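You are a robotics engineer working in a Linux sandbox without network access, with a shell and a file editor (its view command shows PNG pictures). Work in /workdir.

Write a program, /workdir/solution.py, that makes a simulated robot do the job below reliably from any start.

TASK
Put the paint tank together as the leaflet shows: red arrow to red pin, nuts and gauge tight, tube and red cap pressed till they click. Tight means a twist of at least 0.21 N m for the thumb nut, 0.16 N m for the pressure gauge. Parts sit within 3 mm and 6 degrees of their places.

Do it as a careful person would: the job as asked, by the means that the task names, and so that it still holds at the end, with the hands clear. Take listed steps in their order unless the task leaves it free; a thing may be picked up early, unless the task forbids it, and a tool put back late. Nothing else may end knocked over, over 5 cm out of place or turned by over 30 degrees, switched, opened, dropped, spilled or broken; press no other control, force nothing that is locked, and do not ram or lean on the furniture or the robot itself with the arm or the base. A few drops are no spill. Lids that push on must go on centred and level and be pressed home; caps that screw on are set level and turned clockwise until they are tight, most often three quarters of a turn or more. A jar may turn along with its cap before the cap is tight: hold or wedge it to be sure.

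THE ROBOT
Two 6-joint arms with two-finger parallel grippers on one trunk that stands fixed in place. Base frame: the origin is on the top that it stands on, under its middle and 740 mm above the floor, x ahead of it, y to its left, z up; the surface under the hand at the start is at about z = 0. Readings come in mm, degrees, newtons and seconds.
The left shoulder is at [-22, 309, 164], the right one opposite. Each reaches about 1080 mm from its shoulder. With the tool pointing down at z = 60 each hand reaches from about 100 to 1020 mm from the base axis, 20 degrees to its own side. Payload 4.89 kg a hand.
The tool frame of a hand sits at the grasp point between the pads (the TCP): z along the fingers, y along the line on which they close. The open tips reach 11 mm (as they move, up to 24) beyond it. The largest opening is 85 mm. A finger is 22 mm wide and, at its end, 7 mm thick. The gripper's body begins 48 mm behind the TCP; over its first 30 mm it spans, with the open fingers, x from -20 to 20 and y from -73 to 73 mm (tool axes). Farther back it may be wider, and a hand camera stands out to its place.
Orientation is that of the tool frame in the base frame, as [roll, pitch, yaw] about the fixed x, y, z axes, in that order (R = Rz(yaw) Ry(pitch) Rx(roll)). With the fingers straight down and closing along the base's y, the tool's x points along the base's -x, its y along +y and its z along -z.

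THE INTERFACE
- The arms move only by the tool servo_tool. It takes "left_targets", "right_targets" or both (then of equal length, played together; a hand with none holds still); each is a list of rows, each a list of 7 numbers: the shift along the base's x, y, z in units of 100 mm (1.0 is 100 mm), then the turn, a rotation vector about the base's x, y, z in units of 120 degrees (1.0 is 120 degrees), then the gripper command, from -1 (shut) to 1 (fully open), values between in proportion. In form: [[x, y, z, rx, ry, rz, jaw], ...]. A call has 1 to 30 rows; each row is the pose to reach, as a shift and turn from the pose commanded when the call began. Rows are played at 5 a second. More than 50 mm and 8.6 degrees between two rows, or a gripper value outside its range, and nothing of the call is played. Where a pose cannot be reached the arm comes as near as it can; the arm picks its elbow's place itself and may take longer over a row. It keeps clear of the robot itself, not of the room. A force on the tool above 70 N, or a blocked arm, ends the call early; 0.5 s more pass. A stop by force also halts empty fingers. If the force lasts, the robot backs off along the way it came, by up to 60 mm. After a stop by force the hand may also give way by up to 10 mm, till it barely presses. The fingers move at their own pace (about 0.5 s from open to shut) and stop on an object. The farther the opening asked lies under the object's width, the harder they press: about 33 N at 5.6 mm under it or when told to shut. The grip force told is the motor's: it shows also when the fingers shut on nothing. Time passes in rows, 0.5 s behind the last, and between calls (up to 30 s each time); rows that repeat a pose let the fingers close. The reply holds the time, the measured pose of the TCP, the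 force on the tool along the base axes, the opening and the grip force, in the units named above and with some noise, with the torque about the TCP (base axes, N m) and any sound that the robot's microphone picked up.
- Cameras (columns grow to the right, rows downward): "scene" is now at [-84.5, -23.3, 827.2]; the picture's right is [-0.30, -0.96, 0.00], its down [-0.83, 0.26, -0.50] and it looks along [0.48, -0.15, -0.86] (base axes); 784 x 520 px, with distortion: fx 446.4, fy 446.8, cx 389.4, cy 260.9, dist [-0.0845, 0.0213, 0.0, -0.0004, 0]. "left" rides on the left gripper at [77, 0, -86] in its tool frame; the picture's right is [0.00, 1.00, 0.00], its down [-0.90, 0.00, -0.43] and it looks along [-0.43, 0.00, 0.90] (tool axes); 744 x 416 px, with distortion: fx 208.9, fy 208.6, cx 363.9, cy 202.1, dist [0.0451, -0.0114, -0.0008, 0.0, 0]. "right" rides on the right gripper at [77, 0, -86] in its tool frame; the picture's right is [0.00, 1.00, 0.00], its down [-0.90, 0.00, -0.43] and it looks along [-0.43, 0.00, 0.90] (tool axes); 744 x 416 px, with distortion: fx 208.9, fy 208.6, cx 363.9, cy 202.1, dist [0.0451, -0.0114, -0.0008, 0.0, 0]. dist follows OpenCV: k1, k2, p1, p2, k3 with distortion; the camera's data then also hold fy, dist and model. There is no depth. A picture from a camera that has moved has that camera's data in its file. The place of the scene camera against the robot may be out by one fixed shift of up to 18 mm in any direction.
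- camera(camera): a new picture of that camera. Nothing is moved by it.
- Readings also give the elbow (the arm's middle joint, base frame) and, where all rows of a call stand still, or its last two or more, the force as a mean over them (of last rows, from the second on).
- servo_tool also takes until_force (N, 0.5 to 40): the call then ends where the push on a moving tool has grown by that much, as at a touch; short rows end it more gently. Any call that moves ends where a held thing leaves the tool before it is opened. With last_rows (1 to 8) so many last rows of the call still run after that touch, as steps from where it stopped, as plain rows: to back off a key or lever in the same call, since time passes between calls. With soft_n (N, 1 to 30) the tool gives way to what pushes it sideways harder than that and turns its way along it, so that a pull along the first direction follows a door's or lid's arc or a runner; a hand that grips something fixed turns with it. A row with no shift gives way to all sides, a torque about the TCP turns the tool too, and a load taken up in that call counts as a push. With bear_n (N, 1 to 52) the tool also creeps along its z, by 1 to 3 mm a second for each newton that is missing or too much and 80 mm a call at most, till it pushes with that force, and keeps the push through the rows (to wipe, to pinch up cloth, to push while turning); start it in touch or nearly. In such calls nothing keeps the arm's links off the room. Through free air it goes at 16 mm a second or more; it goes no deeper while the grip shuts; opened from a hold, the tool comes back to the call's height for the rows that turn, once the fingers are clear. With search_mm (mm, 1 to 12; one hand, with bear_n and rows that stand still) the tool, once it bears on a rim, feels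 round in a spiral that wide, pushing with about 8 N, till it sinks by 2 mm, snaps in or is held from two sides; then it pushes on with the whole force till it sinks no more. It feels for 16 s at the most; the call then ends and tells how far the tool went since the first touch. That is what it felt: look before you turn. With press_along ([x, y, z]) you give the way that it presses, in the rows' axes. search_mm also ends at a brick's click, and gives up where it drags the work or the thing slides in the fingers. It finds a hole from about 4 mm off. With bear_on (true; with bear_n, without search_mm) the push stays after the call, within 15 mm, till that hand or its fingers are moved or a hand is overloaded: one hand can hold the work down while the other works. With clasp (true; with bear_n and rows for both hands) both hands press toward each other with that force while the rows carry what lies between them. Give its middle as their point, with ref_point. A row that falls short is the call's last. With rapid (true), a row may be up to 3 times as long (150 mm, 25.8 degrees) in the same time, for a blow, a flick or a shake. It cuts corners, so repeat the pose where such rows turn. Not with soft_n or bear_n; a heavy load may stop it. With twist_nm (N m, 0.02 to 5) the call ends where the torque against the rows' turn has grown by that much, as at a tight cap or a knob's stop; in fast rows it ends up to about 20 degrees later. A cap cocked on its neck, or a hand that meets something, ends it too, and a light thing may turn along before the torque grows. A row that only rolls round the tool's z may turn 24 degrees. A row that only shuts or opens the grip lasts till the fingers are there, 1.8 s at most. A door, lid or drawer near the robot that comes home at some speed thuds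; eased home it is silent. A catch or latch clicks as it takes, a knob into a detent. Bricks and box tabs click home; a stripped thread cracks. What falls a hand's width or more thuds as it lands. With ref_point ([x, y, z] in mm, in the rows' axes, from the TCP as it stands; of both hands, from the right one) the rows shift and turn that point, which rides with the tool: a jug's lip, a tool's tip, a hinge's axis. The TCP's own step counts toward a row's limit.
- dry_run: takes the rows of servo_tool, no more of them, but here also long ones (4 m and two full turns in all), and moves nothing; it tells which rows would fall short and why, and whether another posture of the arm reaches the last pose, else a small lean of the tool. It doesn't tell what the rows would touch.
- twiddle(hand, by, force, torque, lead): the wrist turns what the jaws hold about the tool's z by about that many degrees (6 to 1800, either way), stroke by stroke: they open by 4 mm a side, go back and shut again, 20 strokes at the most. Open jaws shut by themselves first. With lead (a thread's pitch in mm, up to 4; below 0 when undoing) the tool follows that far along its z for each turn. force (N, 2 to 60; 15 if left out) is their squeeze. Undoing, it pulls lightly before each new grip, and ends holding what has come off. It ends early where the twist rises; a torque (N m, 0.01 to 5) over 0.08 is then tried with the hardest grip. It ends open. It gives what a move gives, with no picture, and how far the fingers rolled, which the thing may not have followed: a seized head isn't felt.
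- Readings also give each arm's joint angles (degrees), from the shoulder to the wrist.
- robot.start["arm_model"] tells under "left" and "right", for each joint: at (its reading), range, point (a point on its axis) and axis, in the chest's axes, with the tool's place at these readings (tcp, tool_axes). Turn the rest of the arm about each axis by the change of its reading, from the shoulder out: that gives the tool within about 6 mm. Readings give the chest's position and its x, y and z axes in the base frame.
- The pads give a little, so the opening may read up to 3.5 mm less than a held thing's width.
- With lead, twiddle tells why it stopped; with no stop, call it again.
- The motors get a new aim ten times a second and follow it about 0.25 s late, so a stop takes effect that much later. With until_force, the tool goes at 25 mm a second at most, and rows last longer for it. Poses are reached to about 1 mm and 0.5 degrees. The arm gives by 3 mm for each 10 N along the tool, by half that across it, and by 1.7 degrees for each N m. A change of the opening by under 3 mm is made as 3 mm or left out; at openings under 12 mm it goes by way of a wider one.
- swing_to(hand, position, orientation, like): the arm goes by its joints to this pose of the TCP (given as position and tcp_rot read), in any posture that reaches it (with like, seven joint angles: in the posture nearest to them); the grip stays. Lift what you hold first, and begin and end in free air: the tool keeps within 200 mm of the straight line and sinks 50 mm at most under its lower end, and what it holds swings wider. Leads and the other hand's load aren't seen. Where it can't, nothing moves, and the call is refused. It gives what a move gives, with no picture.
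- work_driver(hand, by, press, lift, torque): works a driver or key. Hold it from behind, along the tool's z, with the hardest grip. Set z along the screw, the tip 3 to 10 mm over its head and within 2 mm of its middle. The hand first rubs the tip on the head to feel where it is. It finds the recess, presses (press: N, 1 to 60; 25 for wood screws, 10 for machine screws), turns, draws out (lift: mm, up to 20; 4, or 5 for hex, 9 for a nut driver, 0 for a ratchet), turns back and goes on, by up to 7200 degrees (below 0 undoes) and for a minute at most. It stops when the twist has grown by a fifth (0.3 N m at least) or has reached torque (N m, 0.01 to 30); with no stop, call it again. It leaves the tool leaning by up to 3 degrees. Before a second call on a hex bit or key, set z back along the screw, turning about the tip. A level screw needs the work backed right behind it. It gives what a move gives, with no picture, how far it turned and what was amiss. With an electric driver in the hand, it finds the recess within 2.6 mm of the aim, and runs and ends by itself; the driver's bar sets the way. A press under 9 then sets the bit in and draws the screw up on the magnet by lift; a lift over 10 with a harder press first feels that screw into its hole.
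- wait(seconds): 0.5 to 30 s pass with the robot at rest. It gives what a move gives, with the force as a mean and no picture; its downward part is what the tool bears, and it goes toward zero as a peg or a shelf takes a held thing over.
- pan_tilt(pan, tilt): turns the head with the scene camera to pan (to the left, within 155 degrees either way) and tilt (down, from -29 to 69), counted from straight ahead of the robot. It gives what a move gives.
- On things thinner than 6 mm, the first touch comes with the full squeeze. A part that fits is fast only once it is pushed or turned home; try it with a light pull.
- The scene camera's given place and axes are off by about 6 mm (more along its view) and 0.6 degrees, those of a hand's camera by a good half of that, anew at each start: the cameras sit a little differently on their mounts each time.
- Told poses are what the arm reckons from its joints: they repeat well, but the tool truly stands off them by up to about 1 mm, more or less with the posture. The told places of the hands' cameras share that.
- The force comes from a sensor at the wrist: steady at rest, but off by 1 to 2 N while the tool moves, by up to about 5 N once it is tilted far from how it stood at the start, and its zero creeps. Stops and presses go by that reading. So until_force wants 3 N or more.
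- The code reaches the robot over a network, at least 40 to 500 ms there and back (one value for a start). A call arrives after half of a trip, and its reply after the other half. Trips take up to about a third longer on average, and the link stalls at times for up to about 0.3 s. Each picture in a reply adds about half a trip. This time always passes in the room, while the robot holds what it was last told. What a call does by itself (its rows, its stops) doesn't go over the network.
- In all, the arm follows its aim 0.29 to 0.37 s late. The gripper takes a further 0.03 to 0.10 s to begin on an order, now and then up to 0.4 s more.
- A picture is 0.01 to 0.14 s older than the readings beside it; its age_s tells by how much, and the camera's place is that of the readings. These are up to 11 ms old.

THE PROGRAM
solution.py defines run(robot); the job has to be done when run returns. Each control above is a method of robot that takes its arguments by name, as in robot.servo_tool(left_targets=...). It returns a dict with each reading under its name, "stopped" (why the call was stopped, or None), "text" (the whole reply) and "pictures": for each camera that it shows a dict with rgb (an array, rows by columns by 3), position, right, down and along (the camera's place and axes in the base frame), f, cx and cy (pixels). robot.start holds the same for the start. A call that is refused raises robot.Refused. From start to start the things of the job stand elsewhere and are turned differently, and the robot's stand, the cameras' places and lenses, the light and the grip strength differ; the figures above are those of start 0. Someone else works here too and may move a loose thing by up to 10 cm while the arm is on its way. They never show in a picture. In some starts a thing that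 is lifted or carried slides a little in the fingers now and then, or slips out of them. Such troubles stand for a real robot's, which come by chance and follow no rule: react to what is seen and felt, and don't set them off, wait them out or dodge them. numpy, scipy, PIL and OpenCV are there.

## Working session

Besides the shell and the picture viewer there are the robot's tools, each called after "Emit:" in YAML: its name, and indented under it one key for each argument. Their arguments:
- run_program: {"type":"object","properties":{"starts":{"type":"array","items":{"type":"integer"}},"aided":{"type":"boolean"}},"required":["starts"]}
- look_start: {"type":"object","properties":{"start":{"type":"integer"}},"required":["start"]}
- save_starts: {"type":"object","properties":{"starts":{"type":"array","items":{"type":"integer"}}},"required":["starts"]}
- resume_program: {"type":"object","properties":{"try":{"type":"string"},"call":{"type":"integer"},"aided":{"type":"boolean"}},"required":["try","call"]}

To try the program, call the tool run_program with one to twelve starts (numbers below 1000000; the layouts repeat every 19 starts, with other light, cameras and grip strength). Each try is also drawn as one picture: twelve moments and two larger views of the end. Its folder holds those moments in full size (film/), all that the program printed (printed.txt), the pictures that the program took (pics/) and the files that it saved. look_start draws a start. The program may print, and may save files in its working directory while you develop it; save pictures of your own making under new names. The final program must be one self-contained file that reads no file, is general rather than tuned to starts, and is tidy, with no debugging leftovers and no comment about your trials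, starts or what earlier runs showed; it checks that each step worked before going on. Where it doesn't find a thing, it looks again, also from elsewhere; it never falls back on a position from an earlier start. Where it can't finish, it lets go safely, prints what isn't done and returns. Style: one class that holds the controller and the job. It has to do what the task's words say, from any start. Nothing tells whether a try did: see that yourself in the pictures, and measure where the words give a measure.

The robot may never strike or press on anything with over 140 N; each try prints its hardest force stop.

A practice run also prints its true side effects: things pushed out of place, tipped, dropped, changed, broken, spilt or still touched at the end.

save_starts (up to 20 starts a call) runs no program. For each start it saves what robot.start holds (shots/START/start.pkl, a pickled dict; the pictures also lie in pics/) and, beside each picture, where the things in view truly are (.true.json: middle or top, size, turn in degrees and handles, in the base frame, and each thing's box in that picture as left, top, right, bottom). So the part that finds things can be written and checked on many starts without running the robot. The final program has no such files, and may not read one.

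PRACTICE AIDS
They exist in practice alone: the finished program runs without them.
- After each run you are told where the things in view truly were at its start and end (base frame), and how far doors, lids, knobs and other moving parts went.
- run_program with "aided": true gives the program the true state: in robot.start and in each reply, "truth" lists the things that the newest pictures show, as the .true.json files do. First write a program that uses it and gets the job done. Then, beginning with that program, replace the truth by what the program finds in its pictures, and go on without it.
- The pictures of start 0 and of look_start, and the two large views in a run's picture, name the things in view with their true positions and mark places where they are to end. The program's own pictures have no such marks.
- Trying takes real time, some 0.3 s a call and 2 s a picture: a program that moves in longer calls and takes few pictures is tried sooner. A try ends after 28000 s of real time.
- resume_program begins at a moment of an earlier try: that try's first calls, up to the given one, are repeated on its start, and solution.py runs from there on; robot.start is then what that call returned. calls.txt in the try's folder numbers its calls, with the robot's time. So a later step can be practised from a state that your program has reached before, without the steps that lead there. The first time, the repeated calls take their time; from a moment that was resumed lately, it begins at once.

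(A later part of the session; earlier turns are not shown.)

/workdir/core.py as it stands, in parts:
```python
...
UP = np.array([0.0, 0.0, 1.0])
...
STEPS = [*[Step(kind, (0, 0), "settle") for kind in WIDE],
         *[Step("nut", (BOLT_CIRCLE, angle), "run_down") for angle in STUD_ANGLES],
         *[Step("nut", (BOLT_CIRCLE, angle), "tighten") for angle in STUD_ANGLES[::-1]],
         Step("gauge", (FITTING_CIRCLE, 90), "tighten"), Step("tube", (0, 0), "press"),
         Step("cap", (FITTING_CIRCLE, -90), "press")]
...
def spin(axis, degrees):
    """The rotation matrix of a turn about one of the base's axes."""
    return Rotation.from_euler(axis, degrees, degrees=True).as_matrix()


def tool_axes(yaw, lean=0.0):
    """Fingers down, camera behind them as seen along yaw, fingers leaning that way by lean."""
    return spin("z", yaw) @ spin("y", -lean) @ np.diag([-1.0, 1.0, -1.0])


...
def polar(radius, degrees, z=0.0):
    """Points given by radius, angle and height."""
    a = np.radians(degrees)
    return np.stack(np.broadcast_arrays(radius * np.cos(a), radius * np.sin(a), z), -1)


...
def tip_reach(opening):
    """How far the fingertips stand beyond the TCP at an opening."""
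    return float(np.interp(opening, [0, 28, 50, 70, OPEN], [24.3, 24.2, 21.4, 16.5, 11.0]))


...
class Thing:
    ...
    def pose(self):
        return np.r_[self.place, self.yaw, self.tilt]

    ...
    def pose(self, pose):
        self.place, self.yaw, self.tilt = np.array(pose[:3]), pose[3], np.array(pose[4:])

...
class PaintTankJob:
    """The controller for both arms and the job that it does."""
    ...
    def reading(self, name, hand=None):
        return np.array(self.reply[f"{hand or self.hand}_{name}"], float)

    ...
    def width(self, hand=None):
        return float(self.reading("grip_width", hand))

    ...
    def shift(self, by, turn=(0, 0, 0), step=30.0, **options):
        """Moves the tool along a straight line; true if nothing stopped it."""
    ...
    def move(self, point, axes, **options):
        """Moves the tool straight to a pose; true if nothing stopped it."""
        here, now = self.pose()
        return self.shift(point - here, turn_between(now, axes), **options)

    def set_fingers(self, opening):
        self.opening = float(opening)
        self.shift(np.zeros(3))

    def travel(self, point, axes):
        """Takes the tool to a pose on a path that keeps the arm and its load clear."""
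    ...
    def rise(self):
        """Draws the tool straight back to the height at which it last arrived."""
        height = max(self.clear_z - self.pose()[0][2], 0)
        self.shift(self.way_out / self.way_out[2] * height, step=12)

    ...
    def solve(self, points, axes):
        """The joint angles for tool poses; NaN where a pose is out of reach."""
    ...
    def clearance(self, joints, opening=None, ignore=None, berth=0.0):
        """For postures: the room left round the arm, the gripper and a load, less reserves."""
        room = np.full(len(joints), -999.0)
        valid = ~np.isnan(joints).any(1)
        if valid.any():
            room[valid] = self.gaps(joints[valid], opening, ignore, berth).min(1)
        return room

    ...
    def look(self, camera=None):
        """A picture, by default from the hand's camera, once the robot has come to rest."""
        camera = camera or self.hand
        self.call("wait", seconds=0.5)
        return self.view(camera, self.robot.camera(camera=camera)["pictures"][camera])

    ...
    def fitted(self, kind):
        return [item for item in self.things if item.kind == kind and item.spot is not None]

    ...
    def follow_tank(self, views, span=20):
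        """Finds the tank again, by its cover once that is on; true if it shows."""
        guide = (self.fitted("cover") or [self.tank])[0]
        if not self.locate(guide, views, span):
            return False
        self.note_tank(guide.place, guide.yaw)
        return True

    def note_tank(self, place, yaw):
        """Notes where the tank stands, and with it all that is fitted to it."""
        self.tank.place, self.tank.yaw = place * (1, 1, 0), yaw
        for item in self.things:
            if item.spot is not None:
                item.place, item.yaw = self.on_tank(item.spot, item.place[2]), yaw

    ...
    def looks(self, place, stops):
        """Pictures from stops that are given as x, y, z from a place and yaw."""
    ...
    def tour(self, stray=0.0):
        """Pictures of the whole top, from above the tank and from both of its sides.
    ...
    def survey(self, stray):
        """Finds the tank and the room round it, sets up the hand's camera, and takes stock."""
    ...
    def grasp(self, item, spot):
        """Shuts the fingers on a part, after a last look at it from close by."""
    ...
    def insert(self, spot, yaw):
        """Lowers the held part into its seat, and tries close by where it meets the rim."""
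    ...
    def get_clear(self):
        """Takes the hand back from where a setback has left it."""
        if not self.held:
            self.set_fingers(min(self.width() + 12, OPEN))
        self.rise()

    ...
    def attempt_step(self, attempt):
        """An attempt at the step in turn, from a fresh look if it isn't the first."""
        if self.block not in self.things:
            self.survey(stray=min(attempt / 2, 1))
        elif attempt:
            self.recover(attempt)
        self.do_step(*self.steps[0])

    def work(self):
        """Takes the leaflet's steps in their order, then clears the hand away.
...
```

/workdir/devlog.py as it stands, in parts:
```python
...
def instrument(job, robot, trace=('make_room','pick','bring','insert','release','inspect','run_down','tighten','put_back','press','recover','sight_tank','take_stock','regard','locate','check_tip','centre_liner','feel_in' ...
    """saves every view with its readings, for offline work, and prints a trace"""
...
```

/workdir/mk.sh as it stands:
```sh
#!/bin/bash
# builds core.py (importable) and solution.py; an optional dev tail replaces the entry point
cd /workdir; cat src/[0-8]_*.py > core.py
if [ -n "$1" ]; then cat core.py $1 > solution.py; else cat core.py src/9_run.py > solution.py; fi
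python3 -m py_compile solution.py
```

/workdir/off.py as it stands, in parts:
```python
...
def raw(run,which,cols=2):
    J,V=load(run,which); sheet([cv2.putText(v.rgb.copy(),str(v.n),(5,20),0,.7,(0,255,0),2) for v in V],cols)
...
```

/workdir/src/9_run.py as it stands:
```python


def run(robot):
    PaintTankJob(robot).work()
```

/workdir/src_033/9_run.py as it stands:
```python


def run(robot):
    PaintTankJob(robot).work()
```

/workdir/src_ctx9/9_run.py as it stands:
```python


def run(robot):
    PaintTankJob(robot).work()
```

```bash
cd /workdir && sed -n 238,260p runs/039_start70/log.txt | cut -c1-330; sed -n 392,404p runs/039_start70/calls.txt | cut -c1-260; python - <<'EOF'
from off import *
raw('runs/039_start70',[91,92,93,94],2)
EOF
```

```text
      view 91 call 389 ['<lambda>', 'inspect'] [('b nut', [384.0, -401.0], 133.0, 84.0, 0), (' tank', [328.0, -345.0], 0.0, -90.0, 0)]
   locate cover True [ 327.1 -345.   120. ] 179.4
   inspect [ 382.9 -401.3  132.1  179.4    0.     0. ] off [0.5 0.2]
pick ['nut', (79.0, 315.0)] call 389 t 718
      view 92 call 393 ['make_room', 'grasp'] [(' tank', [328.0, -345.0], 0.0, -90.0, 0)]
   locate cover True [ 327.1 -345.6  120. ] 179.5
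      view 93 call 401 ['pick', 'make_room'] [(' tank', [354.0, -341.0], 0.0, -68.0, 0)]
   locate cover False [ 346.2 -318.9  120. ] 179.5
   !! make_room Setback('the tank is not where it was slid to')
   !! pick Setback('the tank is not where it was slid to')
recover [1] call 401 t 758
      view 94 call 407 ['looks', 'look_from'] [('b nut', [385.0, -268.0], 133.0, 163.0, 0), (' tank', [354.0, -341.0], 0.0, -68.0, 0)]
      view 95 call 410 ['looks', 'look_from'] [(' tank', [354.0, -341.0], 0.0, -68.0, 0)]
      view 96 call 413 ['looks', 'look_from'] [('b nut', [385.0, -268.0], 133.0, 163.0, 0), (' tank', [354.0, -341.0], 0.0, -68.0, 0)]
      view 97 call 416 ['looks', 'look_from'] [(' tank', [354.0, -341.0], 0.0, -68.0, 0)]
      view 98 call 421 ['looks', 'look_from'] [(' tank', [354.0, -341.0], 0.0, -68.0, 0)]
      view 99 call 424 ['looks', 'look_from'] [(' tank', [354.0, -341.0], 0.0, -68.0, 0)]
      view 100 call 427 ['looks', 'look_from'] [(' tank', [354.0, -341.0], 0.0, -68.0, 0)]
      view 101 call 430 ['looks', 'look_from'] [(' tank', [354.0, -341.0], 0.0, -68.0, 0)]
take_stock [] call 430 t 805
   [('tank', 353, -341), ('liner', 353, -341), ('gasket', 353, -341), ('cover', 353, -341), ('nut', 322, -414), ('nut', 384, -268), ('nut', 426, -372), ('tube', 403, -664), ('gauge', 337, -686), ('nut', 191, -411), ('cap', 110, -615), ('block', 370, -675)]
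pick ['nut', (79.0, 315.0)] call 430 t 805
   tank at [ 353.  -341.1    0. ] -158.0
392 743.2 s wait
393 743.4 s camera
394 744.9 s servo_tool
395 747.3 s servo_tool
396 749.1 s servo_tool
397 752.5 s servo_tool
398 754.8 s servo_tool
399 756.4 s servo_tool
400 757.6 s wait
401 757.8 s camera
402 759.3 s servo_tool
403 760.3 s servo_tool
404 761.5 s servo_tool
```

View /workdir/pics/a.png

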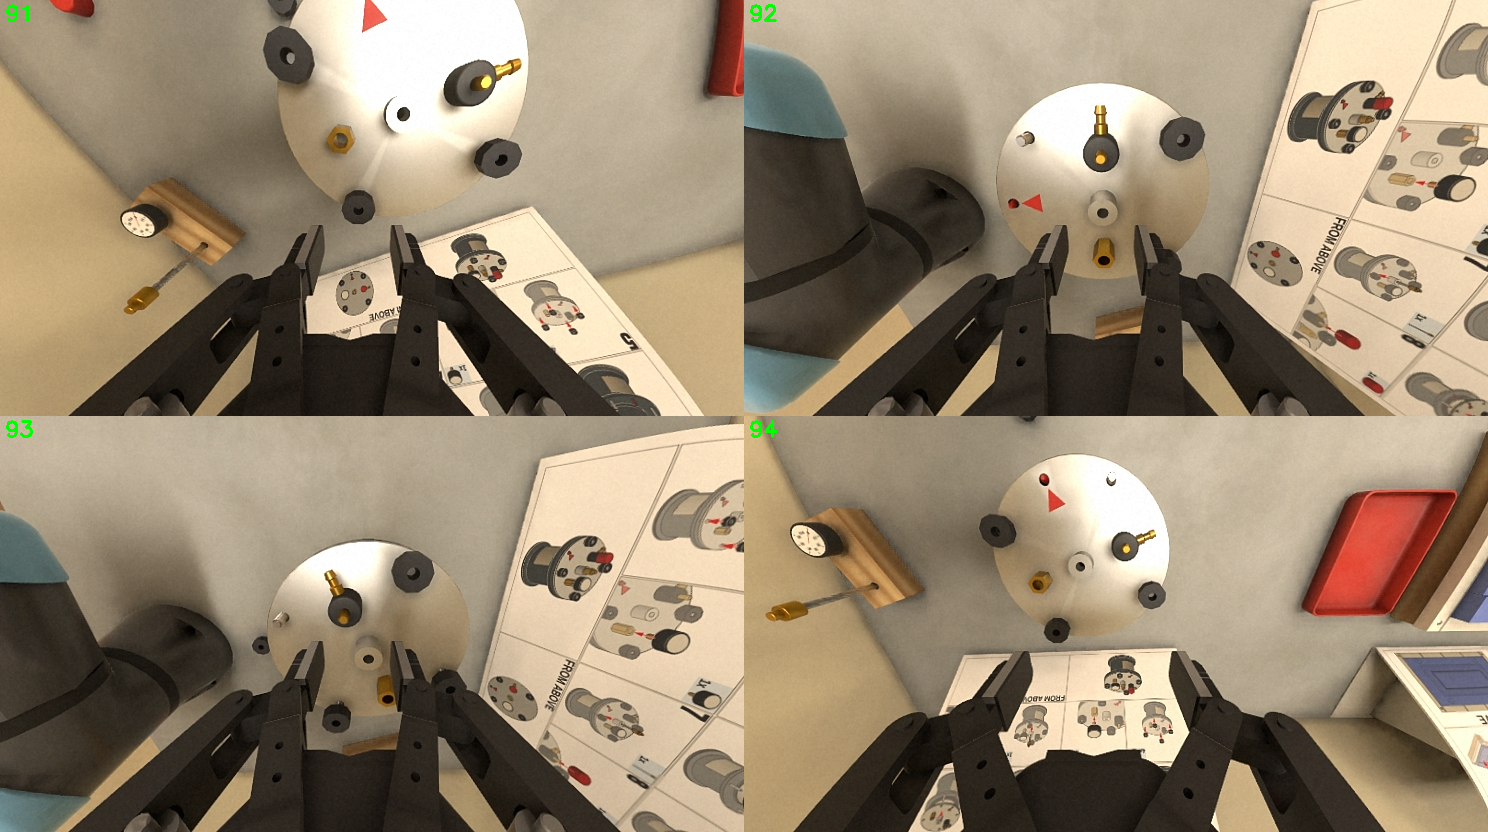

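```bash
cd /workdir && cat > tail_slide.py <<'EOF'

def run(robot):
    import sys; sys.path.insert(0,'/workdir'); import devlog
    J=PaintTankJob(robot)
    devlog.instrument(J,robot)
    J.steps=J.steps[:3]; J.park0=J.park
    J.park=lambda: J.park0() if J.hand=='left' else None
    J.work()
    J.steps=[STEPS[3]]
    for goal in [(36,0),(0,0),(36,0),(0,0),(31,18),(0,0),(31,-18),(0,0),(18,31),(0,0)]:
        try:
            cover=J.fitted('cover')[0]; J.say('SLIDE',goal)
            J.grasp(cover,cover.spot)
            by=(J.tank_home+(*goal,0)-cover.place)*(1,1,0)
            J.say('   before',J.reading('ft_force'),J.reading('wrist_torque'),J.width(),J.reading('grip_force'),by,J.pose()[1][:,1])
            r=J.shift(by,step=3,until_force=25)
            J.say('   after',r,J.reading('ft_force'),J.reading('wrist_torque'),J.width(),J.pose()[0])
            J.look()
            J.note_tank(J.pose()[0],cover.yaw)
            J.set_fingers(44); J.rise()
            if not J.follow_tank([J.look()],40): J.follow_tank(J.tour(),100)
        except Setback as e:
            J.say('   !!',e); J.get_clear(); J.follow_tank(J.tour(),100)
EOF
./mk.sh tail_slide.py
```

```text
(no output)
```

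Emit:
run_program:
  starts: [70,72,23,24]
  aided: true

```text
start 70: the program ran to its end; ended at 478 s after 309 calls; force stops 0; side effects: none; picture: runs/040_start70/film.png
truly, at the start (base frame, mm): tank liner middle [447.0, -539.0, 51.0], turned -89.0 degrees; rubber gasket middle [287.0, -530.0, 4.0], turned -95.0 degrees; tank cover middle [425.0, -128.0, 20.0], turned -91.0 degrees; thumb nut middle [201.0, -188.0, 8.0], turned -179.0 degrees; thumb nut middle [77.0, -106.0, 8.0], turned 167.0 degrees; thumb nut middle [192.0, -411.0, 8.0], turned -142.0 degrees; thumb nut middle [257.0, -106.0, 8.0], turned -26.0 degrees; pressure gauge middle [338.0, -686.0, 49.0], turned -71.0 degrees; pickup tube middle [404.0, -664.0, 77.0], turned -71.0 degrees; regulator cap middle [111.0, -614.0, 10.0], turned -97.0 degrees; paint tank middle [328.0, -345.0, 71.0], turned -90.0 degrees; red scrap tray middle [378.0, 85.0, 14.0], turned -90.0 degrees; fitting block middle [371.0, -675.0, 20.0], turned -71.0 degrees; mangled spike middle [438.0, 260.0, 46.0], turned -90.0 degrees; leaflet middle [645.0, -388.0, 133.0], turned -89.0 degrees
truly, at the end (base frame, mm): tank liner middle [328.0, -344.0, 63.0], turned -88.0 degrees; tank cover middle [327.0, -344.0, 140.0], turned -90.0 degrees; thumb nut middle [201.0, -188.0, 8.0], turned -179.0 degrees; thumb nut middle [77.0, -106.0, 8.0], turned 167.0 degrees; thumb nut middle [257.0, -106.0, 8.0], turned -26.0 degrees; pressure gauge middle [338.0, -686.0, 49.0], turned -71.0 degrees; pickup tube middle [404.0, -664.0, 77.0], turned -71.0 degrees; regulator cap middle [111.0, -614.0, 10.0], turned -97.0 degrees; paint tank middle [328.0, -344.0, 71.0], turned -90.0 degrees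; leaflet middle [645.0, -388.0, 133.0], turned -89.0 degrees; fitting block middle [371.0, -675.0, 20.0], turned -71.0 degrees; short shutter middle [348.0, 400.0, 67.0], turned -90.0 degrees; mangled spike middle [438.0, 260.0, 46.0], turned -90.0 degrees; leaflet middle [642.0, 400.0, 133.0], turned -90.0 degrees; mangled spike middle [258.0, 260.0, 46.0], turned -90.0 degrees
setback: the liner is not where it was

start 72: the program ran to its end; ended at 480 s after 303 calls; force stops 1, the hardest at 70 N; side effects: none; picture: runs/040_start72/film.png
truly, at the start (base frame, mm): tank liner middle [466.0, -648.0, 51.0], turned -79.0 degrees; rubber gasket middle [189.0, -640.0, 4.0], turned -104.0 degrees; tank cover middle [379.0, -203.0, 20.0], turned -94.0 degrees; thumb nut middle [454.0, -482.0, 8.0], turned -61.0 degrees; thumb nut middle [132.0, -222.0, 8.0], turned 131.0 degrees; thumb nut middle [202.0, -482.0, 8.0], turned -46.0 degrees; thumb nut middle [176.0, -301.0, 8.0], turned 3.0 degrees; pressure gauge middle [368.0, -776.0, 49.0], turned -106.0 degrees; pickup tube middle [435.0, -795.0, 77.0], turned -106.0 degrees; regulator cap middle [605.0, -786.0, 10.0], turned 155.0 degrees; mangled spike middle [438.0, 160.0, 46.0], turned -90.0 degrees; red scrap tray middle [378.0, -15.0, 14.0], turned -90.0 degrees; mangled spike middle [258.0, 160.0, 46.0], turned -90.0 degrees; short shutter middle [348.0, 300.0, 67.0], turned -90.0 degrees; leaflet middle [642.0, 300.0, 133.0], turned -90.0 degrees; paint tank middle [328.0, -445.0, 71.0], turned -90.0 degrees
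truly, at the end (base frame, mm): tank liner middle [330.0, -445.0, 63.0], turned -72.0 degrees; tank cover middle [327.0, -447.0, 140.0], turned -95.0 degrees; thumb nut middle [454.0, -482.0, 8.0], turned -61.0 degrees; thumb nut middle [132.0, -222.0, 8.0], turned 131.0 degrees; thumb nut middle [176.0, -301.0, 8.0], turned 3.0 degrees; pressure gauge middle [368.0, -776.0, 49.0], turned -106.0 degrees; regulator cap middle [605.0, -786.0, 10.0], turned 155.0 degrees; paint tank middle [329.0, -446.0, 71.0], turned -95.0 degrees; leaflet middle [644.0, -435.0, 133.0], turned -90.0 degrees; fitting block middle [402.0, -785.0, 20.0], turned -106.0 degrees; short shutter middle [348.0, 300.0, 67.0], turned -90.0 degrees

start 23: the program ran to its end; ended at 569 s after 362 calls; force stops 0; side effects: none; picture: runs/040_start23/film.png
truly, at the start (base frame, mm): tank liner middle [433.0, -350.0, 51.0], turned -67.0 degrees; rubber gasket middle [233.0, -414.0, 4.0], turned -111.0 degrees; tank cover middle [409.0, 109.0, 20.0], turned -89.0 degrees; thumb nut middle [471.0, -94.0, 8.0], turned 103.0 degrees; thumb nut middle [499.0, -180.0, 8.0], turned -101.0 degrees; thumb nut middle [121.0, -38.0, 8.0], turned 123.0 degrees; thumb nut middle [229.0, 143.0, 8.0], turned -159.0 degrees; pressure gauge middle [396.0, -476.0, 49.0], turned -87.0 degrees; pickup tube middle [466.0, -472.0, 77.0], turned -87.0 degrees; regulator cap middle [428.0, -538.0, 10.0], turned -105.0 degrees; leaflet middle [638.0, -162.0, 133.0], turned -88.0 degrees; paint tank middle [328.0, -145.0, 71.0], turned -90.0 degrees; fitting block middle [431.0, -474.0, 20.0], turned -87.0 degrees; red scrap tray middle [378.0, 285.0, 14.0], turned -90.0 degrees
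truly, at the end (base frame, mm): tank liner middle [328.0, -145.0, 63.0], turned 20.0 degrees; tank cover middle [328.0, -144.0, 140.0], turned -90.0 degrees; thumb nut middle [471.0, -94.0, 8.0], turned 103.0 degrees; thumb nut middle [499.0, -180.0, 8.0], turned -101.0 degrees; thumb nut middle [121.0, -38.0, 8.0], turned 123.0 degrees; thumb nut middle [229.0, 143.0, 8.0], turned -159.0 degrees; pressure gauge middle [396.0, -476.0, 49.0], turned -87.0 degrees; pickup tube middle [466.0, -472.0, 77.0], turned -87.0 degrees; regulator cap middle [428.0, -538.0, 10.0], turned -105.0 degrees; paint tank middle [329.0, -144.0, 71.0], turned -91.0 degrees; leaflet middle [638.0, -162.0, 133.0], turned -88.0 degrees; fitting block middle [431.0, -474.0, 20.0], turned -87.0 degrees; mangled spike middle [438.0, 460.0, 46.0], turned -90.0 degrees; mangled spike middle [258.0, 460.0, 46.0], turned -90.0 degrees; short shutter middle [348.0, 600.0, 67.0], turned -90.0 degrees
setback: the gasket doesn't go into its seat

start 24: the program ran to its end; ended at 483 s after 284 calls; force stops 0; side effects: none; picture: runs/040_start24/film.png
truly, at the start (base frame, mm): tank liner middle [444.0, -519.0, 51.0], turned -103.0 degrees; rubber gasket middle [103.0, -569.0, 4.0], turned -169.0 degrees; tank cover middle [424.0, -117.0, 20.0], turned -98.0 degrees; thumb nut middle [148.0, -133.0, 8.0], turned 166.0 degrees; thumb nut middle [230.0, 60.0, 8.0], turned -87.0 degrees; thumb nut middle [280.0, -130.0, 8.0], turned -26.0 degrees; thumb nut middle [469.0, -306.0, 8.0], turned -168.0 degrees; pressure gauge middle [354.0, -637.0, 49.0], turned -96.0 degrees; pickup tube middle [424.0, -645.0, 77.0], turned -96.0 degrees; regulator cap middle [606.0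, -640.0, 10.0], turned 177.0 degrees; paint tank middle [328.0, -345.0, 71.0], turned -90.0 degrees; red scrap tray middle [378.0, 85.0, 14.0], turned -90.0 degrees; fitting block middle [389.0, -641.0, 20.0], turned -96.0 degrees; leaflet middle [642.0, -345.0, 133.0], turned -90.0 degrees; mangled spike middle [438.0, 260.0, 46.0], turned -90.0 degrees
truly, at the end (base frame, mm): tank liner middle [329.0, -345.0, 63.0], turned -50.0 degrees; tank cover middle [329.0, -344.0, 140.0], turned -90.0 degrees; thumb nut middle [148.0, -133.0, 8.0], turned 166.0 degrees; thumb nut middle [230.0, 60.0, 8.0], turned -87.0 degrees; thumb nut middle [280.0, -130.0, 8.0], turned -26.0 degrees; thumb nut middle [469.0, -306.0, 8.0], turned -168.0 degrees; pressure gauge middle [354.0, -637.0, 49.0], turned -96.0 degrees; pickup tube middle [424.0, -645.0, 77.0], turned -96.0 degrees; regulator cap middle [606.0, -640.0, 10.0], turned 177.0 degrees; paint tank middle [329.0, -345.0, 71.0], turned -90.0 degrees; leaflet middle [642.0, -345.0, 133.0], turned -90.0 degrees; fitting block middle [389.0, -641.0, 20.0], turned -96.0 degrees; short shutter middle [348.0, 400.0, 67.0], turned -90.0 degrees; mangled spike middle [438.0, 260.0, 46.0], turned -90.0 degrees; leaflet middle [642.0, 400.0, 133.0], turned -90.0 degrees; mangled spike middle [258.0, 260.0, 46.0], turned -90.0 degrees
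setback: the fingers missed the liner
```

```bash
cd /workdir; for r in 70 72 23 24; do echo == $r; sed -n '/^SLIDE/,$p' runs/040_start$r/log.txt | grep -v "locate\|'make_room', 'grasp'\|'run', 'grasp'" | sed -E "s/ +view [0-9]+ call [0-9]+ \[[^]]*\]/   /; s/\('b nut'[^)]*\),? ?//g" | cut -c1-200 | grep -v "^ *\[(' tank'.*XX" | awk '!/^ +\[/ || $0!=p {print} {p=$0}' | head -44; done
```

```text
== 70
SLIDE (36, 0)
   before [-0.6  0.9 -0.3] [-0.1 -0.3  0.1] 24.1 31.9 [36.4  0.7 -0. ] [ 1.  0. -0.]
      call 150 servo_tool 272.5 [329.7, -344.5, 152.8] F [-10.2, 2.8, -0.4] w 24.1 ['stopped in row 6 (right hand): TOUCH']
   after False [-10.2   2.8  -0.4] [-0.1  0.   0. ] 24.1 [ 329.7 -344.5  152.8]
    [(' tank', [328.0, -345.0], 0.0, -90.0, 0)]
SLIDE (0, 0)
   before [ 0.1  1.1 -0.4] [-0.1 -0.2  0. ] 24.1 31.3 [-1.9  0.1 -0. ] [ 1. -0.  0.]
   after True [3.5 2.4 2.4] [-0.1  0.   0. ] 24.1 [ 328.6 -345.5  153.6]
    [(' tank', [328.0, -345.0], 0.0, -90.0, 0)]
SLIDE (36, 0)
   before [ 2.   0.4 -0.2] [0. 0. 0.] 24.1 31.6 [35.   0.4 -0. ] [ 1.  0. -0.]
      call 178 servo_tool 305.6 [330.0, -345.2, 152.0] F [-13.6, 0.4, -0.3] w 24.1 ['stopped in row 6 (right hand): TOUCH']
   after False [-13.6   0.4  -0.3] [-0.  -0.1  0. ] 24.1 [ 330.  -345.2  152. ]
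    [(' tank', [328.0, -345.0], 0.0, -90.0, 0)]
SLIDE (0, 0)
   before [ 0.6  0.3 -0.7] [-0.1  0.1  0. ] 24.1 31.7 [-2.  -0.1 -0. ] [ 1. -0. -0.]
   after True [2.3 1.5 0.6] [-0.  -0.1  0. ] 24.1 [ 327.4 -345.2  152.8]
    [(' tank', [328.0, -345.0], 0.0, -90.0, 0)]
SLIDE (31, 18)
   before [-0.7  0.5  3.4] [-0.1  0.2 -0.1] 24.1 32.1 [31.7 18.3 -0. ] [ 1. -0.  0.]
      call 206 servo_tool 338.9 [330.0, -343.3, 152.7] F [-12.8, -6.8, 0.4] w 24.1 ['stopped in row 7 (right hand): TOUCH']
   after False [-12.8  -6.8   0.4] [-0.3  0.   0. ] 24.1 [ 330.  -343.3  152.7]
    [(' tank', [329.0, -345.0], 0.0, -90.0, 0)]
SLIDE (0, 0)
   before [-1.   0.8  0.4] [-0.1  0.2 -0.1] 24.1 31.7 [-1.7 -0.6 -0. ] [ 1. -0.  0.]
   after True [2.2 1.7 0. ] [-0.1 -0.1 -0. ] 24.1 [ 327.6 -344.8  152.9]
    [(' tank', [329.0, -345.0], 0.0, -90.0, 0)]
SLIDE (31, -18)
   before [ 1.8  0.3 -0.1] [-0.1  0.1  0. ] 24.1 31.4 [ 31.5 -18.3  -0. ] [ 1. -0.  0.]
      call 234 servo_tool 371.8 [329.6, -346.4, 152.3] F [-11.6, 5.5, -0.8] w 24.1 ['stopped in row 7 (right hand): TOUCH']
   after False [-11.6   5.5  -0.8] [ 0. -0.  0.] 24.1 [ 329.6 -346.4  152.3]
    [(' tank', [329.0, -345.0], 0.0, -90.0, 0)]
SLIDE (0, 0)
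   before [ 0.9  0.6 -0.5] [-0.1 -0.1  0. ] 24.1 32.5 [-1.6  0.7 -0. ] [1. 0. 0.]
   after True [ 2.2 -0.9 -0.3] [-0.1 -0.1  0. ] 24.1 [ 327.2 -344.7  152.5]
    [(' tank', [329.0, -345.0], 0.0, -90.0, 0)]
SLIDE (18, 31)
   before [-0.1  0.2  2.2] [-0.   0.2 -0. ] 24.1 31.4 [18.7 31.3 -0. ] [ 1.  0. -0.]
      call 262 servo_tool 405.8 [333.1, -332.4, 153.8] F [-6.9, -10.1, -3.9] w 24.1 ['stopped in row 10 (right hand): TOUCH']
   after False [ -6.9 -10.1  -3.9] [-0.3 -0.  -0.1] 24.1 [ 333.1 -332.4  153.8]
    [(' tank', [331.0, -342.0], -3.0, -90.0, 3)]
    [(' tank', [328.0, -344.0], 0.0, -90.0, 0)]
SLIDE (0, 0)
   before [ 0.4 -0.2 -0.1] [-0.2 -0.2  0.1] 24.1 31.8 [ 0.2 -1.3 -0. ] [ 1. -0. -0.]
== 72
SLIDE (36, 0)
   before [ 0.1 -0.5 -0.7] [-0.  -0.   0.1] 24.0 31.8 [35.7  0.5 -0. ] [ 1. -0. -0.]
      call 144 servo_tool 275.3 [330.6, -445.0, 152.9] F [-13.8, 1.2, 0.1] w 24.0 ['stopped in row 6 (right hand): TOUCH']
   after False [-13.8   1.2   0.1] [-0.1 -0.1  0. ] 24.0 [ 330.6 -445.   152.9]
    [(' tank', [328.0, -445.0], 0.0, -90.0, 0)]
SLIDE (0, 0)
   before [-0.5  0.8  0.6] [-0.1 -0.3 -0.1] 24.0 31.4 [-2.   0.2 -0. ] [ 1. -0.  0.]
   after True [ 1.8  0.  -1.1] [ 0.1 -0.2  0. ] 24.0 [ 327.4 -445.8  152.1]
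    [(' tank', [328.0, -445.0], 0.0, -90.0, 0)]
SLIDE (36, 0)
   before [ 0.2 -0.9 -1.2] [0.  0.2 0.1] 24.0 31.9 [37.1 -0.  -0. ] [ 1. -0.  0.]
      call 172 servo_tool 307.8 [330.6, -445.6, 152.5] F [-13.8, -0.2, 0.5] w 24.0 ['stopped in row 7 (right hand): TOUCH']
   after False [-13.8  -0.2   0.5] [-0.  -0.1  0.1] 24.0 [ 330.6 -445.6  152.5]
    [(' tank', [328.0, -445.0], 0.0, -90.0, 0)]
SLIDE (0, 0)
   before [ 2.  -0.4 -0.6] [ 0.  -0.1  0. ] 24.0 32.0 [-2.2  0.3 -0. ] [1. 0. 0.]
   after True [ 3.2 -0.9 -0.7] [0.1 0.1 0. ] 24.0 [ 328.1 -445.4  152.1]
    [(' tank', [328.0, -445.0], 0.0, -90.0, 0)]
SLIDE (31, 18)
   before [ 1.8  0.1 -0.4] [-0.   0.1  0.1] 24.0 31.0 [31.1 18.  -0. ] [ 1. -0.  0.]
      call 200 servo_tool 340.8 [331.1, -442.9, 153.2] F [-11.5, -8.9, 0.5] w 24.0 ['stopped in row 7 (right hand): TOUCH']
   after False [-11.5  -8.9   0.5] [-0.   0.2  0. ] 24.0 [ 331.1 -442.9  153.2]
    [(' tank', [329.0, -445.0], 0.0, -90.0, 0)]
SLIDE (0, 0)
   before [-1.2  0.2  0.3] [ 0.  -0.5 -0.1] 24.0 32.0 [-1.4 -0.8 -0. ] [ 1. -0. -0.]
   after True [ 1.8  1.1 -0.7] [ 0.1 -0.1 -0.1] 24.0 [ 327.4 -445.3  153. ]
    [(' tank', [329.0, -445.0], 0.0, -90.0, 0)]
SLIDE (31, -18)
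   before [-1.1  1.   1.8] [-0.1 -0.   0. ] 24.0 31.3 [ 31.3 -18.3  -0. ] [ 1. -0. -0.]
      call 228 servo_tool 373.6 [331.5, -447.3, 152.9] F [-12.7, 9.0, 2.1] w 24.0 ['stopped in row 7 (right hand): TOUCH']
   after False [-12.7   9.    2.1] [0.1 0.1 0. ] 24.0 [ 331.5 -447.3  152.9]
    [(' tank', [329.0, -445.0], 0.0, -90.0, 0)]
SLIDE (0, 0)
   before [ 1.2 -0.3 -0.6] [0.1 0.2 0.1] 24.0 31.8 [-2.1  0.7 -0. ] [1. 0. 0.]
   after True [ 4.1 -2.6 -0.1] [0.1 0.1 0. ] 24.0 [ 328.5 -445.7  153.2]
    [(' tank', [329.0, -445.0], 0.0, -90.0, 0)]
SLIDE (18, 31)
   before [1.2 0.1 0.6] [ 0.  -0.  -0.1] 24.0 31.8 [17.7 31.2 -0. ] [ 1.  0. -0.]
      call 256 servo_tool 406.9 [333.8, -433.8, 154.8] F [-5.4, -8.7, -5.9] w 24.0 ['stopped in row 10 (right hand): TOUCH']
   after False [-5.4 -8.7 -5.9] [-0.5  0.  -0. ] 24.0 [ 333.8 -433.8  154.8]
    [(' tank', [331.0, -441.0], -3.0, -90.0, 3)]
    [(' tank', [328.0, -444.0], 0.0, -91.0, 0)]
SLIDE (0, 0)
   before [ 3.   0.4 -1.3] [-0.1 -0.1 -0.1] 24.0 31.7 [-0.1 -1.9 -0. ] [ 1. -0. -0.]
== 23
SLIDE (36, 0)
   before [ 0.2 -0.9  0.8] [ 0.1  0.1 -0. ] 23.9 41.8 [36.1  0.3 -0. ] [ 1.  0. -0.]
      call 230 servo_tool 404.2 [330.5, -146.1, 152.3] F [-10.3, -1.3, 0.5] w 23.9 ['stopped in row 6 (right hand): TOUCH']
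   after False [-10.3  -1.3   0.5] [-0.  -0.2  0.1] 23.9 [ 330.5 -146.1  152.3]
    [(' tank', [328.0, -145.0], 0.0, -90.0, 0)]
SLIDE (0, 0)
   before [0.  0.  0.3] [ 0.1 -0.2 -0. ] 23.9 41.8 [-2.1  0.6 -0. ] [ 1.  0. -0.]
   after True [ 1.7 -0.8  0.6] [ 0.  -0.2 -0. ] 23.9 [ 328.2 -145.4  153.2]
    [(' tank', [328.0, -145.0], 0.0, -90.0, 0)]
SLIDE (36, 0)
   before [-0.8 -0.4  1.6] [0.  0.1 0. ] 23.9 42.0 [36.3  0.3 -0. ] [ 1. -0.  0.]
      call 258 servo_tool 439.3 [330.2, -146.8, 152.1] F [-8.7, -1.2, 1.1] w 23.9 ['stopped in row 6 (right hand): TOUCH']
   after False [-8.7 -1.2  1.1] [ 0.  -0.2  0.1] 23.9 [ 330.2 -146.8  152.1]
    [(' tank', [328.0, -145.0], 0.0, -90.0, 0)]
SLIDE (0, 0)
   before [-1.5 -0.5  2.2] [-0.1  0.1  0. ] 23.9 42.0 [-2.3  0.6 -0. ] [1. 0. 0.]
   after True [ 1.8 -2.1  1.3] [0.1 0.2 0.1] 23.9 [ 328.6 -145.6  153.5]
    [(' tank', [328.0, -145.0], 0.0, -90.0, 0)]
SLIDE (31, 18)
   before [-1.6 -0.3  0.5] [-0.1 -0.3  0.1] 23.9 41.6 [31. 18. -0.] [ 1.  0. -0.]
      call 286 servo_tool 474.6 [329.6, -144.5, 152.2] F [-8.0, -5.3, 0.6] w 23.9 ['stopped in row 5 (right hand): TOUCH']
   after False [-8.  -5.3  0.6] [ 0.  -0.1 -0. ] 23.9 [ 329.6 -144.5  152.2]
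    [(' tank', [328.0, -145.0], 0.0, -90.0, 0)]
SLIDE (0, 0)
   before [-1.2 -0.5  2.6] [ 0. -0. -0.] 23.9 42.5 [-1.5 -0.2 -0. ] [ 1.  0. -0.]
   after True [ 2.2 -1.6  3. ] [-0.  -0.   0.1] 23.9 [ 329.1 -145.5  153.6]
    [(' tank', [328.0, -145.0], 0.0, -90.0, 0)]
SLIDE (31, -18)
   before [-2.3 -0.6  2.7] [-0.1 -0.   0.1] 23.9 41.7 [ 29.8 -18.3  -0. ] [ 1.  0. -0.]
      call 314 servo_tool 509.8 [332.8, -147.0, 153.3] F [-10.9, 8.1, -0.1] w 23.9 ['stopped in row 7 (right hand): TOUCH']
   after False [-10.9   8.1  -0.1] [ 0.2 -0.   0. ] 23.9 [ 332.8 -147.   153.3]
    [(' tank', [329.0, -145.0], -1.0, -90.0, 1)]
    [(' tank', [329.0, -145.0], 0.0, -90.0, 0)]
SLIDE (0, 0)
   before [0.5 0.  0.4] [-0.  0. -0.] 23.9 42.1 [-2.7  1.  -0. ] [ 1.  0. -0.]
   after True [ 2.7 -1.4  0.5] [0.1 0.1 0. ] 23.9 [ 328.2 -145.6  152.3]
    [(' tank', [329.0, -145.0], 0.0, -90.0, 0)]
SLIDE (18, 31)
   before [-1.9 -1.   4.8] [0.  0.1 0. ] 23.9 41.8 [18.3 31.1 -0. ] [ 1. -0. -0.]
      call 342 servo_tool 545.8 [329.1, -142.7, 152.6] F [-9.3, -10.2, 1.5] w 23.9 ['stopped in row 7 (right hand): TOUCH']
   after False [ -9.3 -10.2   1.5] [-0.2 -0.2  0. ] 23.9 [ 329.1 -142.7  152.6]
    [(' tank', [329.0, -144.0], 0.0, -91.0, 0)]
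SLIDE (0, 0)
   before [-0.8 -0.7  1.1] [ 0.   0.1 -0.1] 23.9 41.6 [-0.8 -1.8 -0. ] [ 1. -0. -0.]
== 24
SLIDE (36, 0)
   before [ 0.7  0.1 -0.4] [0.  0.2 0.1] 24.0 40.8 [35.   0.4 -0. ] [ 1. -0. -0.]
      call 152 servo_tool 306.9 [331.1, -345.4, 153.0] F [-12.3, -2.5, 0.6] w 24.0 ['stopped in row 5 (right hand): TOUCH']
   after False [-12.3  -2.5   0.6] [ 0.1 -0.1  0. ] 24.0 [ 331.1 -345.4  153. ]
    [(' tank', [328.0, -345.0], 0.0, -90.0, 0)]
SLIDE (0, 0)
   before [-5.9  0.1  1.1] [-0.  -0.1 -0.1] 24.0 40.9 [-2.1  0.2 -0. ] [ 1.  0. -0.]
   after True [ 2.6 -1.7  0.2] [-0.1  0.1  0. ] 24.0 [ 329.7 -345.5  152.2]
    [(' tank', [328.0, -345.0], 0.0, -90.0, 0)]
SLIDE (36, 0)
   before [-1.4  0.2 -0.4] [-0.1  0.1  0.1] 24.0 41.4 [34.   0.2 -0. ] [ 1. -0. -0.]
      call 180 servo_tool 345.0 [333.6, -345.3, 154.1] F [-11.9, -0.1, -1.5] w 24.0 ['stopped in row 6 (right hand): TOUCH']
   after False [-11.9  -0.1  -1.5] [-0.  -0.1  0. ] 24.0 [ 333.6 -345.3  154.1]
    [(' tank', [329.0, -345.0], 0.0, -90.0, 1)]
    [(' tank', [329.0, -345.0], 0.0, -90.0, 0)]
SLIDE (0, 0)
   before [-1.4  2.3 -0.1] [-0.   0.1  0. ] 24.0 40.6 [-2.4  0.3 -0. ] [1. 0. 0.]
   after True [3.4 1.  0. ] [ 0.   0.1 -0.1] 24.0 [ 329.5 -345.4  152.5]
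    [(' tank', [329.0, -345.0], 0.0, -90.0, 0)]
SLIDE (31, 18)
   before [-1.4 -2.5 -0.2] [-0.1  0.   0. ] 24.0 41.4 [30.2 18.4 -0. ] [ 1. -0.  0.]
      call 208 servo_tool 383.3 [333.5, -343.1, 153.3] F [-9.7, -5.8, -3.5] w 24.0 ['stopped in row 7 (right hand): TOUCH']
   after False [-9.7 -5.8 -3.5] [-0.1 -0.1  0. ] 24.0 [ 333.5 -343.1  153.3]
    [(' tank', [331.0, -344.0], -1.0, -90.0, 1)]
    [(' tank', [329.0, -345.0], 0.0, -90.0, 0)]
SLIDE (0, 0)
   before [-4.   0.5  0.8] [-0.1 -0.   0. ] 24.0 40.6 [-2.7  0.1 -0. ] [1. 0. 0.]
   after True [ 3.6  0.  -0.8] [-0.   0.2  0. ] 24.0 [ 329.2 -344.9  152.3]
    [(' tank', [329.0, -345.0], 0.0, -90.0, 0)]
SLIDE (31, -18)
   before [-1.6  0.5  1.4] [0.  0.1 0. ] 24.0 41.2 [ 30.5 -17.9  -0. ] [ 1. -0. -0.]
      call 236 servo_tool 420.2 [331.7, -347.0, 152.6] F [-12.0, 4.6, -0.4] w 24.0 ['stopped in row 7 (right hand): TOUCH']
   after False [-12.    4.6  -0.4] [ 0.1 -0.   0. ] 24.0 [ 331.7 -347.   152.6]
    [(' tank', [330.0, -345.0], 0.0, -89.0, 0)]
    [(' tank', [329.0, -345.0], 0.0, -89.0, 0)]
SLIDE (0, 0)
   before [-3.1  1.7  0.2] [ 0.1 -0.1  0. ] 24.0 40.6 [-2.6  1.2 -0. ] [ 1.  0. -0.]
   after True [ 2.2 -2.  -0.3] [ 0.  -0.2 -0. ] 24.0 [ 329.9 -345.   152. ]
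    [(' tank', [329.0, -345.0], 0.0, -89.0, 0)]
SLIDE (18, 31)
   before [-0.8  0.1 -0.1] [ 0.  -0.2  0. ] 24.0 41.0 [16.9 31.  -0. ] [1. 0. 0.]
      call 264 servo_tool 458.2 [331.4, -340.1, 154.3] F [-5.9, -10.6, -4.4] w 24.0 ['stopped in row 7 (right hand): TOUCH']
   after False [ -5.9 -10.6  -4.4] [-0.2  0.  -0.1] 24.0 [ 331.4 -340.1  154.3]
    [(' tank', [330.0, -344.0], -1.0, -90.0, 1)]
```

```bash
cd /workdir
cat > tail_push.py <<'EOF'

def run(robot):
    import sys; sys.path.insert(0,'/workdir'); import devlog
    J=PaintTankJob(robot)
    devlog.instrument(J,robot)
    J.survey(0)
    def push(mode,toward,dist):
        J.say('PUSH',mode,toward)
        J.set_fingers(50 if mode=='rim' else 0)
        best=None
        for half in (0,180):
            for lean in ((0,) if mode=='rim' else (20,)):
                axes=tool_axes(toward+half,lean*(1 if half==0 else -1))
                if mode=='rim':
                    point=J.tank.place-polar(np.sqrt(92**2-25**2)+11,toward)+UP*(97+tip_reach(50))
                else:
                    corner=tip_reach(0)*axes[:,2]+spin('z',toward)@spin('y',-20)@(11,0,0)
                    point=J.tank.place+polar(54,toward,74)-corner
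                before=point-polar(8,toward)
                room=J.clearance(J.solve((before+70*UP)[None],axes[None]),J.opening)[0]
                if best is None or room>best[0]: best=room,before,axes
        room,before,axes=best; J.say('   room',room,before)
        J.travel(before+70*UP,axes)
        if J.move(before,axes,step=5,until_force=4):
            for k in range(2):
                r=J.shift(polar((8+dist)/2,toward),step=3,until_force=40)
                J.say('   after',r,J.reading('ft_force'),J.reading('wrist_torque'),J.pose()[0]); J.look()
                if not r: break
            J.shift(-polar(12,toward),step=5)
        J.rise()
        J.follow_tank(J.looks(J.tank.place,[(45,0,260,0),(0,25,400,90)]),60); J.say('   tank',J.tank.place,J.tank.yaw)
    for n,seq in ((0,[('rim',15),('in',195),('in',15),('rim',195)]),(3,[('rim',15),('rim',195),('rim',-15),('rim',165)])):
        for step in STEPS[:n]:
            J.steps=[step]
            for attempt in range(4):
                try: J.attempt_step(attempt); break
                except Setback as e: J.say('!!',e)
        for mode,toward in seq:
            try: push(mode,toward,30)
            except Setback as e: J.say('   !!',e); J.get_clear()
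EOF
./mk.sh tail_push.py
```

```text
(no output)
```

Emit:
run_program:
  starts: [70,23]
  aided: true

```text
start 70: the program ran to its end; ended at 451 s after 244 calls; force stops 0; side effects: none; picture: runs/041_start70/film.png
truly, at the start (base frame, mm): tank liner middle [447.0, -539.0, 51.0], turned -89.0 degrees; rubber gasket middle [287.0, -530.0, 4.0], turned -95.0 degrees; tank cover middle [425.0, -128.0, 20.0], turned -91.0 degrees; thumb nut middle [201.0, -188.0, 8.0], turned -179.0 degrees; thumb nut middle [77.0, -106.0, 8.0], turned 167.0 degrees; thumb nut middle [192.0, -411.0, 8.0], turned -142.0 degrees; thumb nut middle [257.0, -106.0, 8.0], turned -26.0 degrees; pressure gauge middle [338.0, -686.0, 49.0], turned -71.0 degrees; pickup tube middle [404.0, -664.0, 77.0], turned -71.0 degrees; regulator cap middle [111.0, -614.0, 10.0], turned -97.0 degrees; paint tank middle [328.0, -345.0, 71.0], turned -90.0 degrees; red scrap tray middle [378.0, 85.0, 14.0], turned -90.0 degrees; fitting block middle [371.0, -675.0, 20.0], turned -71.0 degrees; mangled spike middle [438.0, 260.0, 46.0], turned -90.0 degrees; leaflet middle [645.0, -388.0, 133.0], turned -89.0 degrees
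truly, at the end (base frame, mm): tank liner middle [277.0, -365.0, 63.0], turned -129.0 degrees; tank cover middle [280.0, -364.0, 140.0], turned -87.0 degrees; thumb nut middle [201.0, -188.0, 8.0], turned -179.0 degrees; thumb nut middle [77.0, -106.0, 8.0], turned 167.0 degrees; thumb nut middle [257.0, -106.0, 8.0], turned -26.0 degrees; pressure gauge middle [338.0, -686.0, 49.0], turned -71.0 degrees; pickup tube middle [404.0, -664.0, 77.0], turned -71.0 degrees; regulator cap middle [111.0, -614.0, 10.0], turned -97.0 degrees; paint tank middle [278.0, -364.0, 71.0], turned -87.0 degrees; short shutter middle [348.0, 400.0, 67.0], turned -90.0 degrees; mangled spike middle [438.0, 260.0, 46.0], turned -90.0 degrees; leaflet middle [642.0, 400.0, 133.0], turned -90.0 degrees; mangled spike middle [258.0, 260.0, 46.0], turned -90.0 degrees

start 23: the program ran to its end; ended at 670 s after 377 calls; force stops 0; side effects: none; picture: runs/041_start23/film.png
truly, at the start (base frame, mm): tank liner middle [433.0, -350.0, 51.0], turned -67.0 degrees; rubber gasket middle [233.0, -414.0, 4.0], turned -111.0 degrees; tank cover middle [409.0, 109.0, 20.0], turned -89.0 degrees; thumb nut middle [471.0, -94.0, 8.0], turned 103.0 degrees; thumb nut middle [499.0, -180.0, 8.0], turned -101.0 degrees; thumb nut middle [121.0, -38.0, 8.0], turned 123.0 degrees; thumb nut middle [229.0, 143.0, 8.0], turned -159.0 degrees; pressure gauge middle [396.0, -476.0, 49.0], turned -87.0 degrees; pickup tube middle [466.0, -472.0, 77.0], turned -87.0 degrees; regulator cap middle [428.0, -538.0, 10.0], turned -105.0 degrees; leaflet middle [638.0, -162.0, 133.0], turned -88.0 degrees; paint tank middle [328.0, -145.0, 71.0], turned -90.0 degrees; fitting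 block middle [431.0, -474.0, 20.0], turned -87.0 degrees; red scrap tray middle [378.0, 285.0, 14.0], turned -90.0 degrees
truly, at the end (base frame, mm): tank liner middle [256.0, -152.0, 63.0], turned 29.0 degrees; tank cover middle [257.0, -154.0, 140.0], turned -87.0 degrees; thumb nut middle [471.0, -94.0, 8.0], turned 103.0 degrees; thumb nut middle [499.0, -180.0, 8.0], turned -101.0 degrees; thumb nut middle [121.0, -38.0, 8.0], turned 123.0 degrees; thumb nut middle [229.0, 143.0, 8.0], turned -159.0 degrees; pressure gauge middle [396.0, -476.0, 49.0], turned -87.0 degrees; pickup tube middle [466.0, -472.0, 77.0], turned -87.0 degrees; regulator cap middle [428.0, -538.0, 10.0], turned -105.0 degrees; paint tank middle [257.0, -154.0, 71.0], turned -87.0 degrees; mangled spike middle [438.0, 460.0, 46.0], turned -90.0 degrees; mangled spike middle [258.0, 460.0, 46.0], turned -90.0 degrees; short shutter middle [348.0, 600.0, 67.0], turned -90.0 degrees
```

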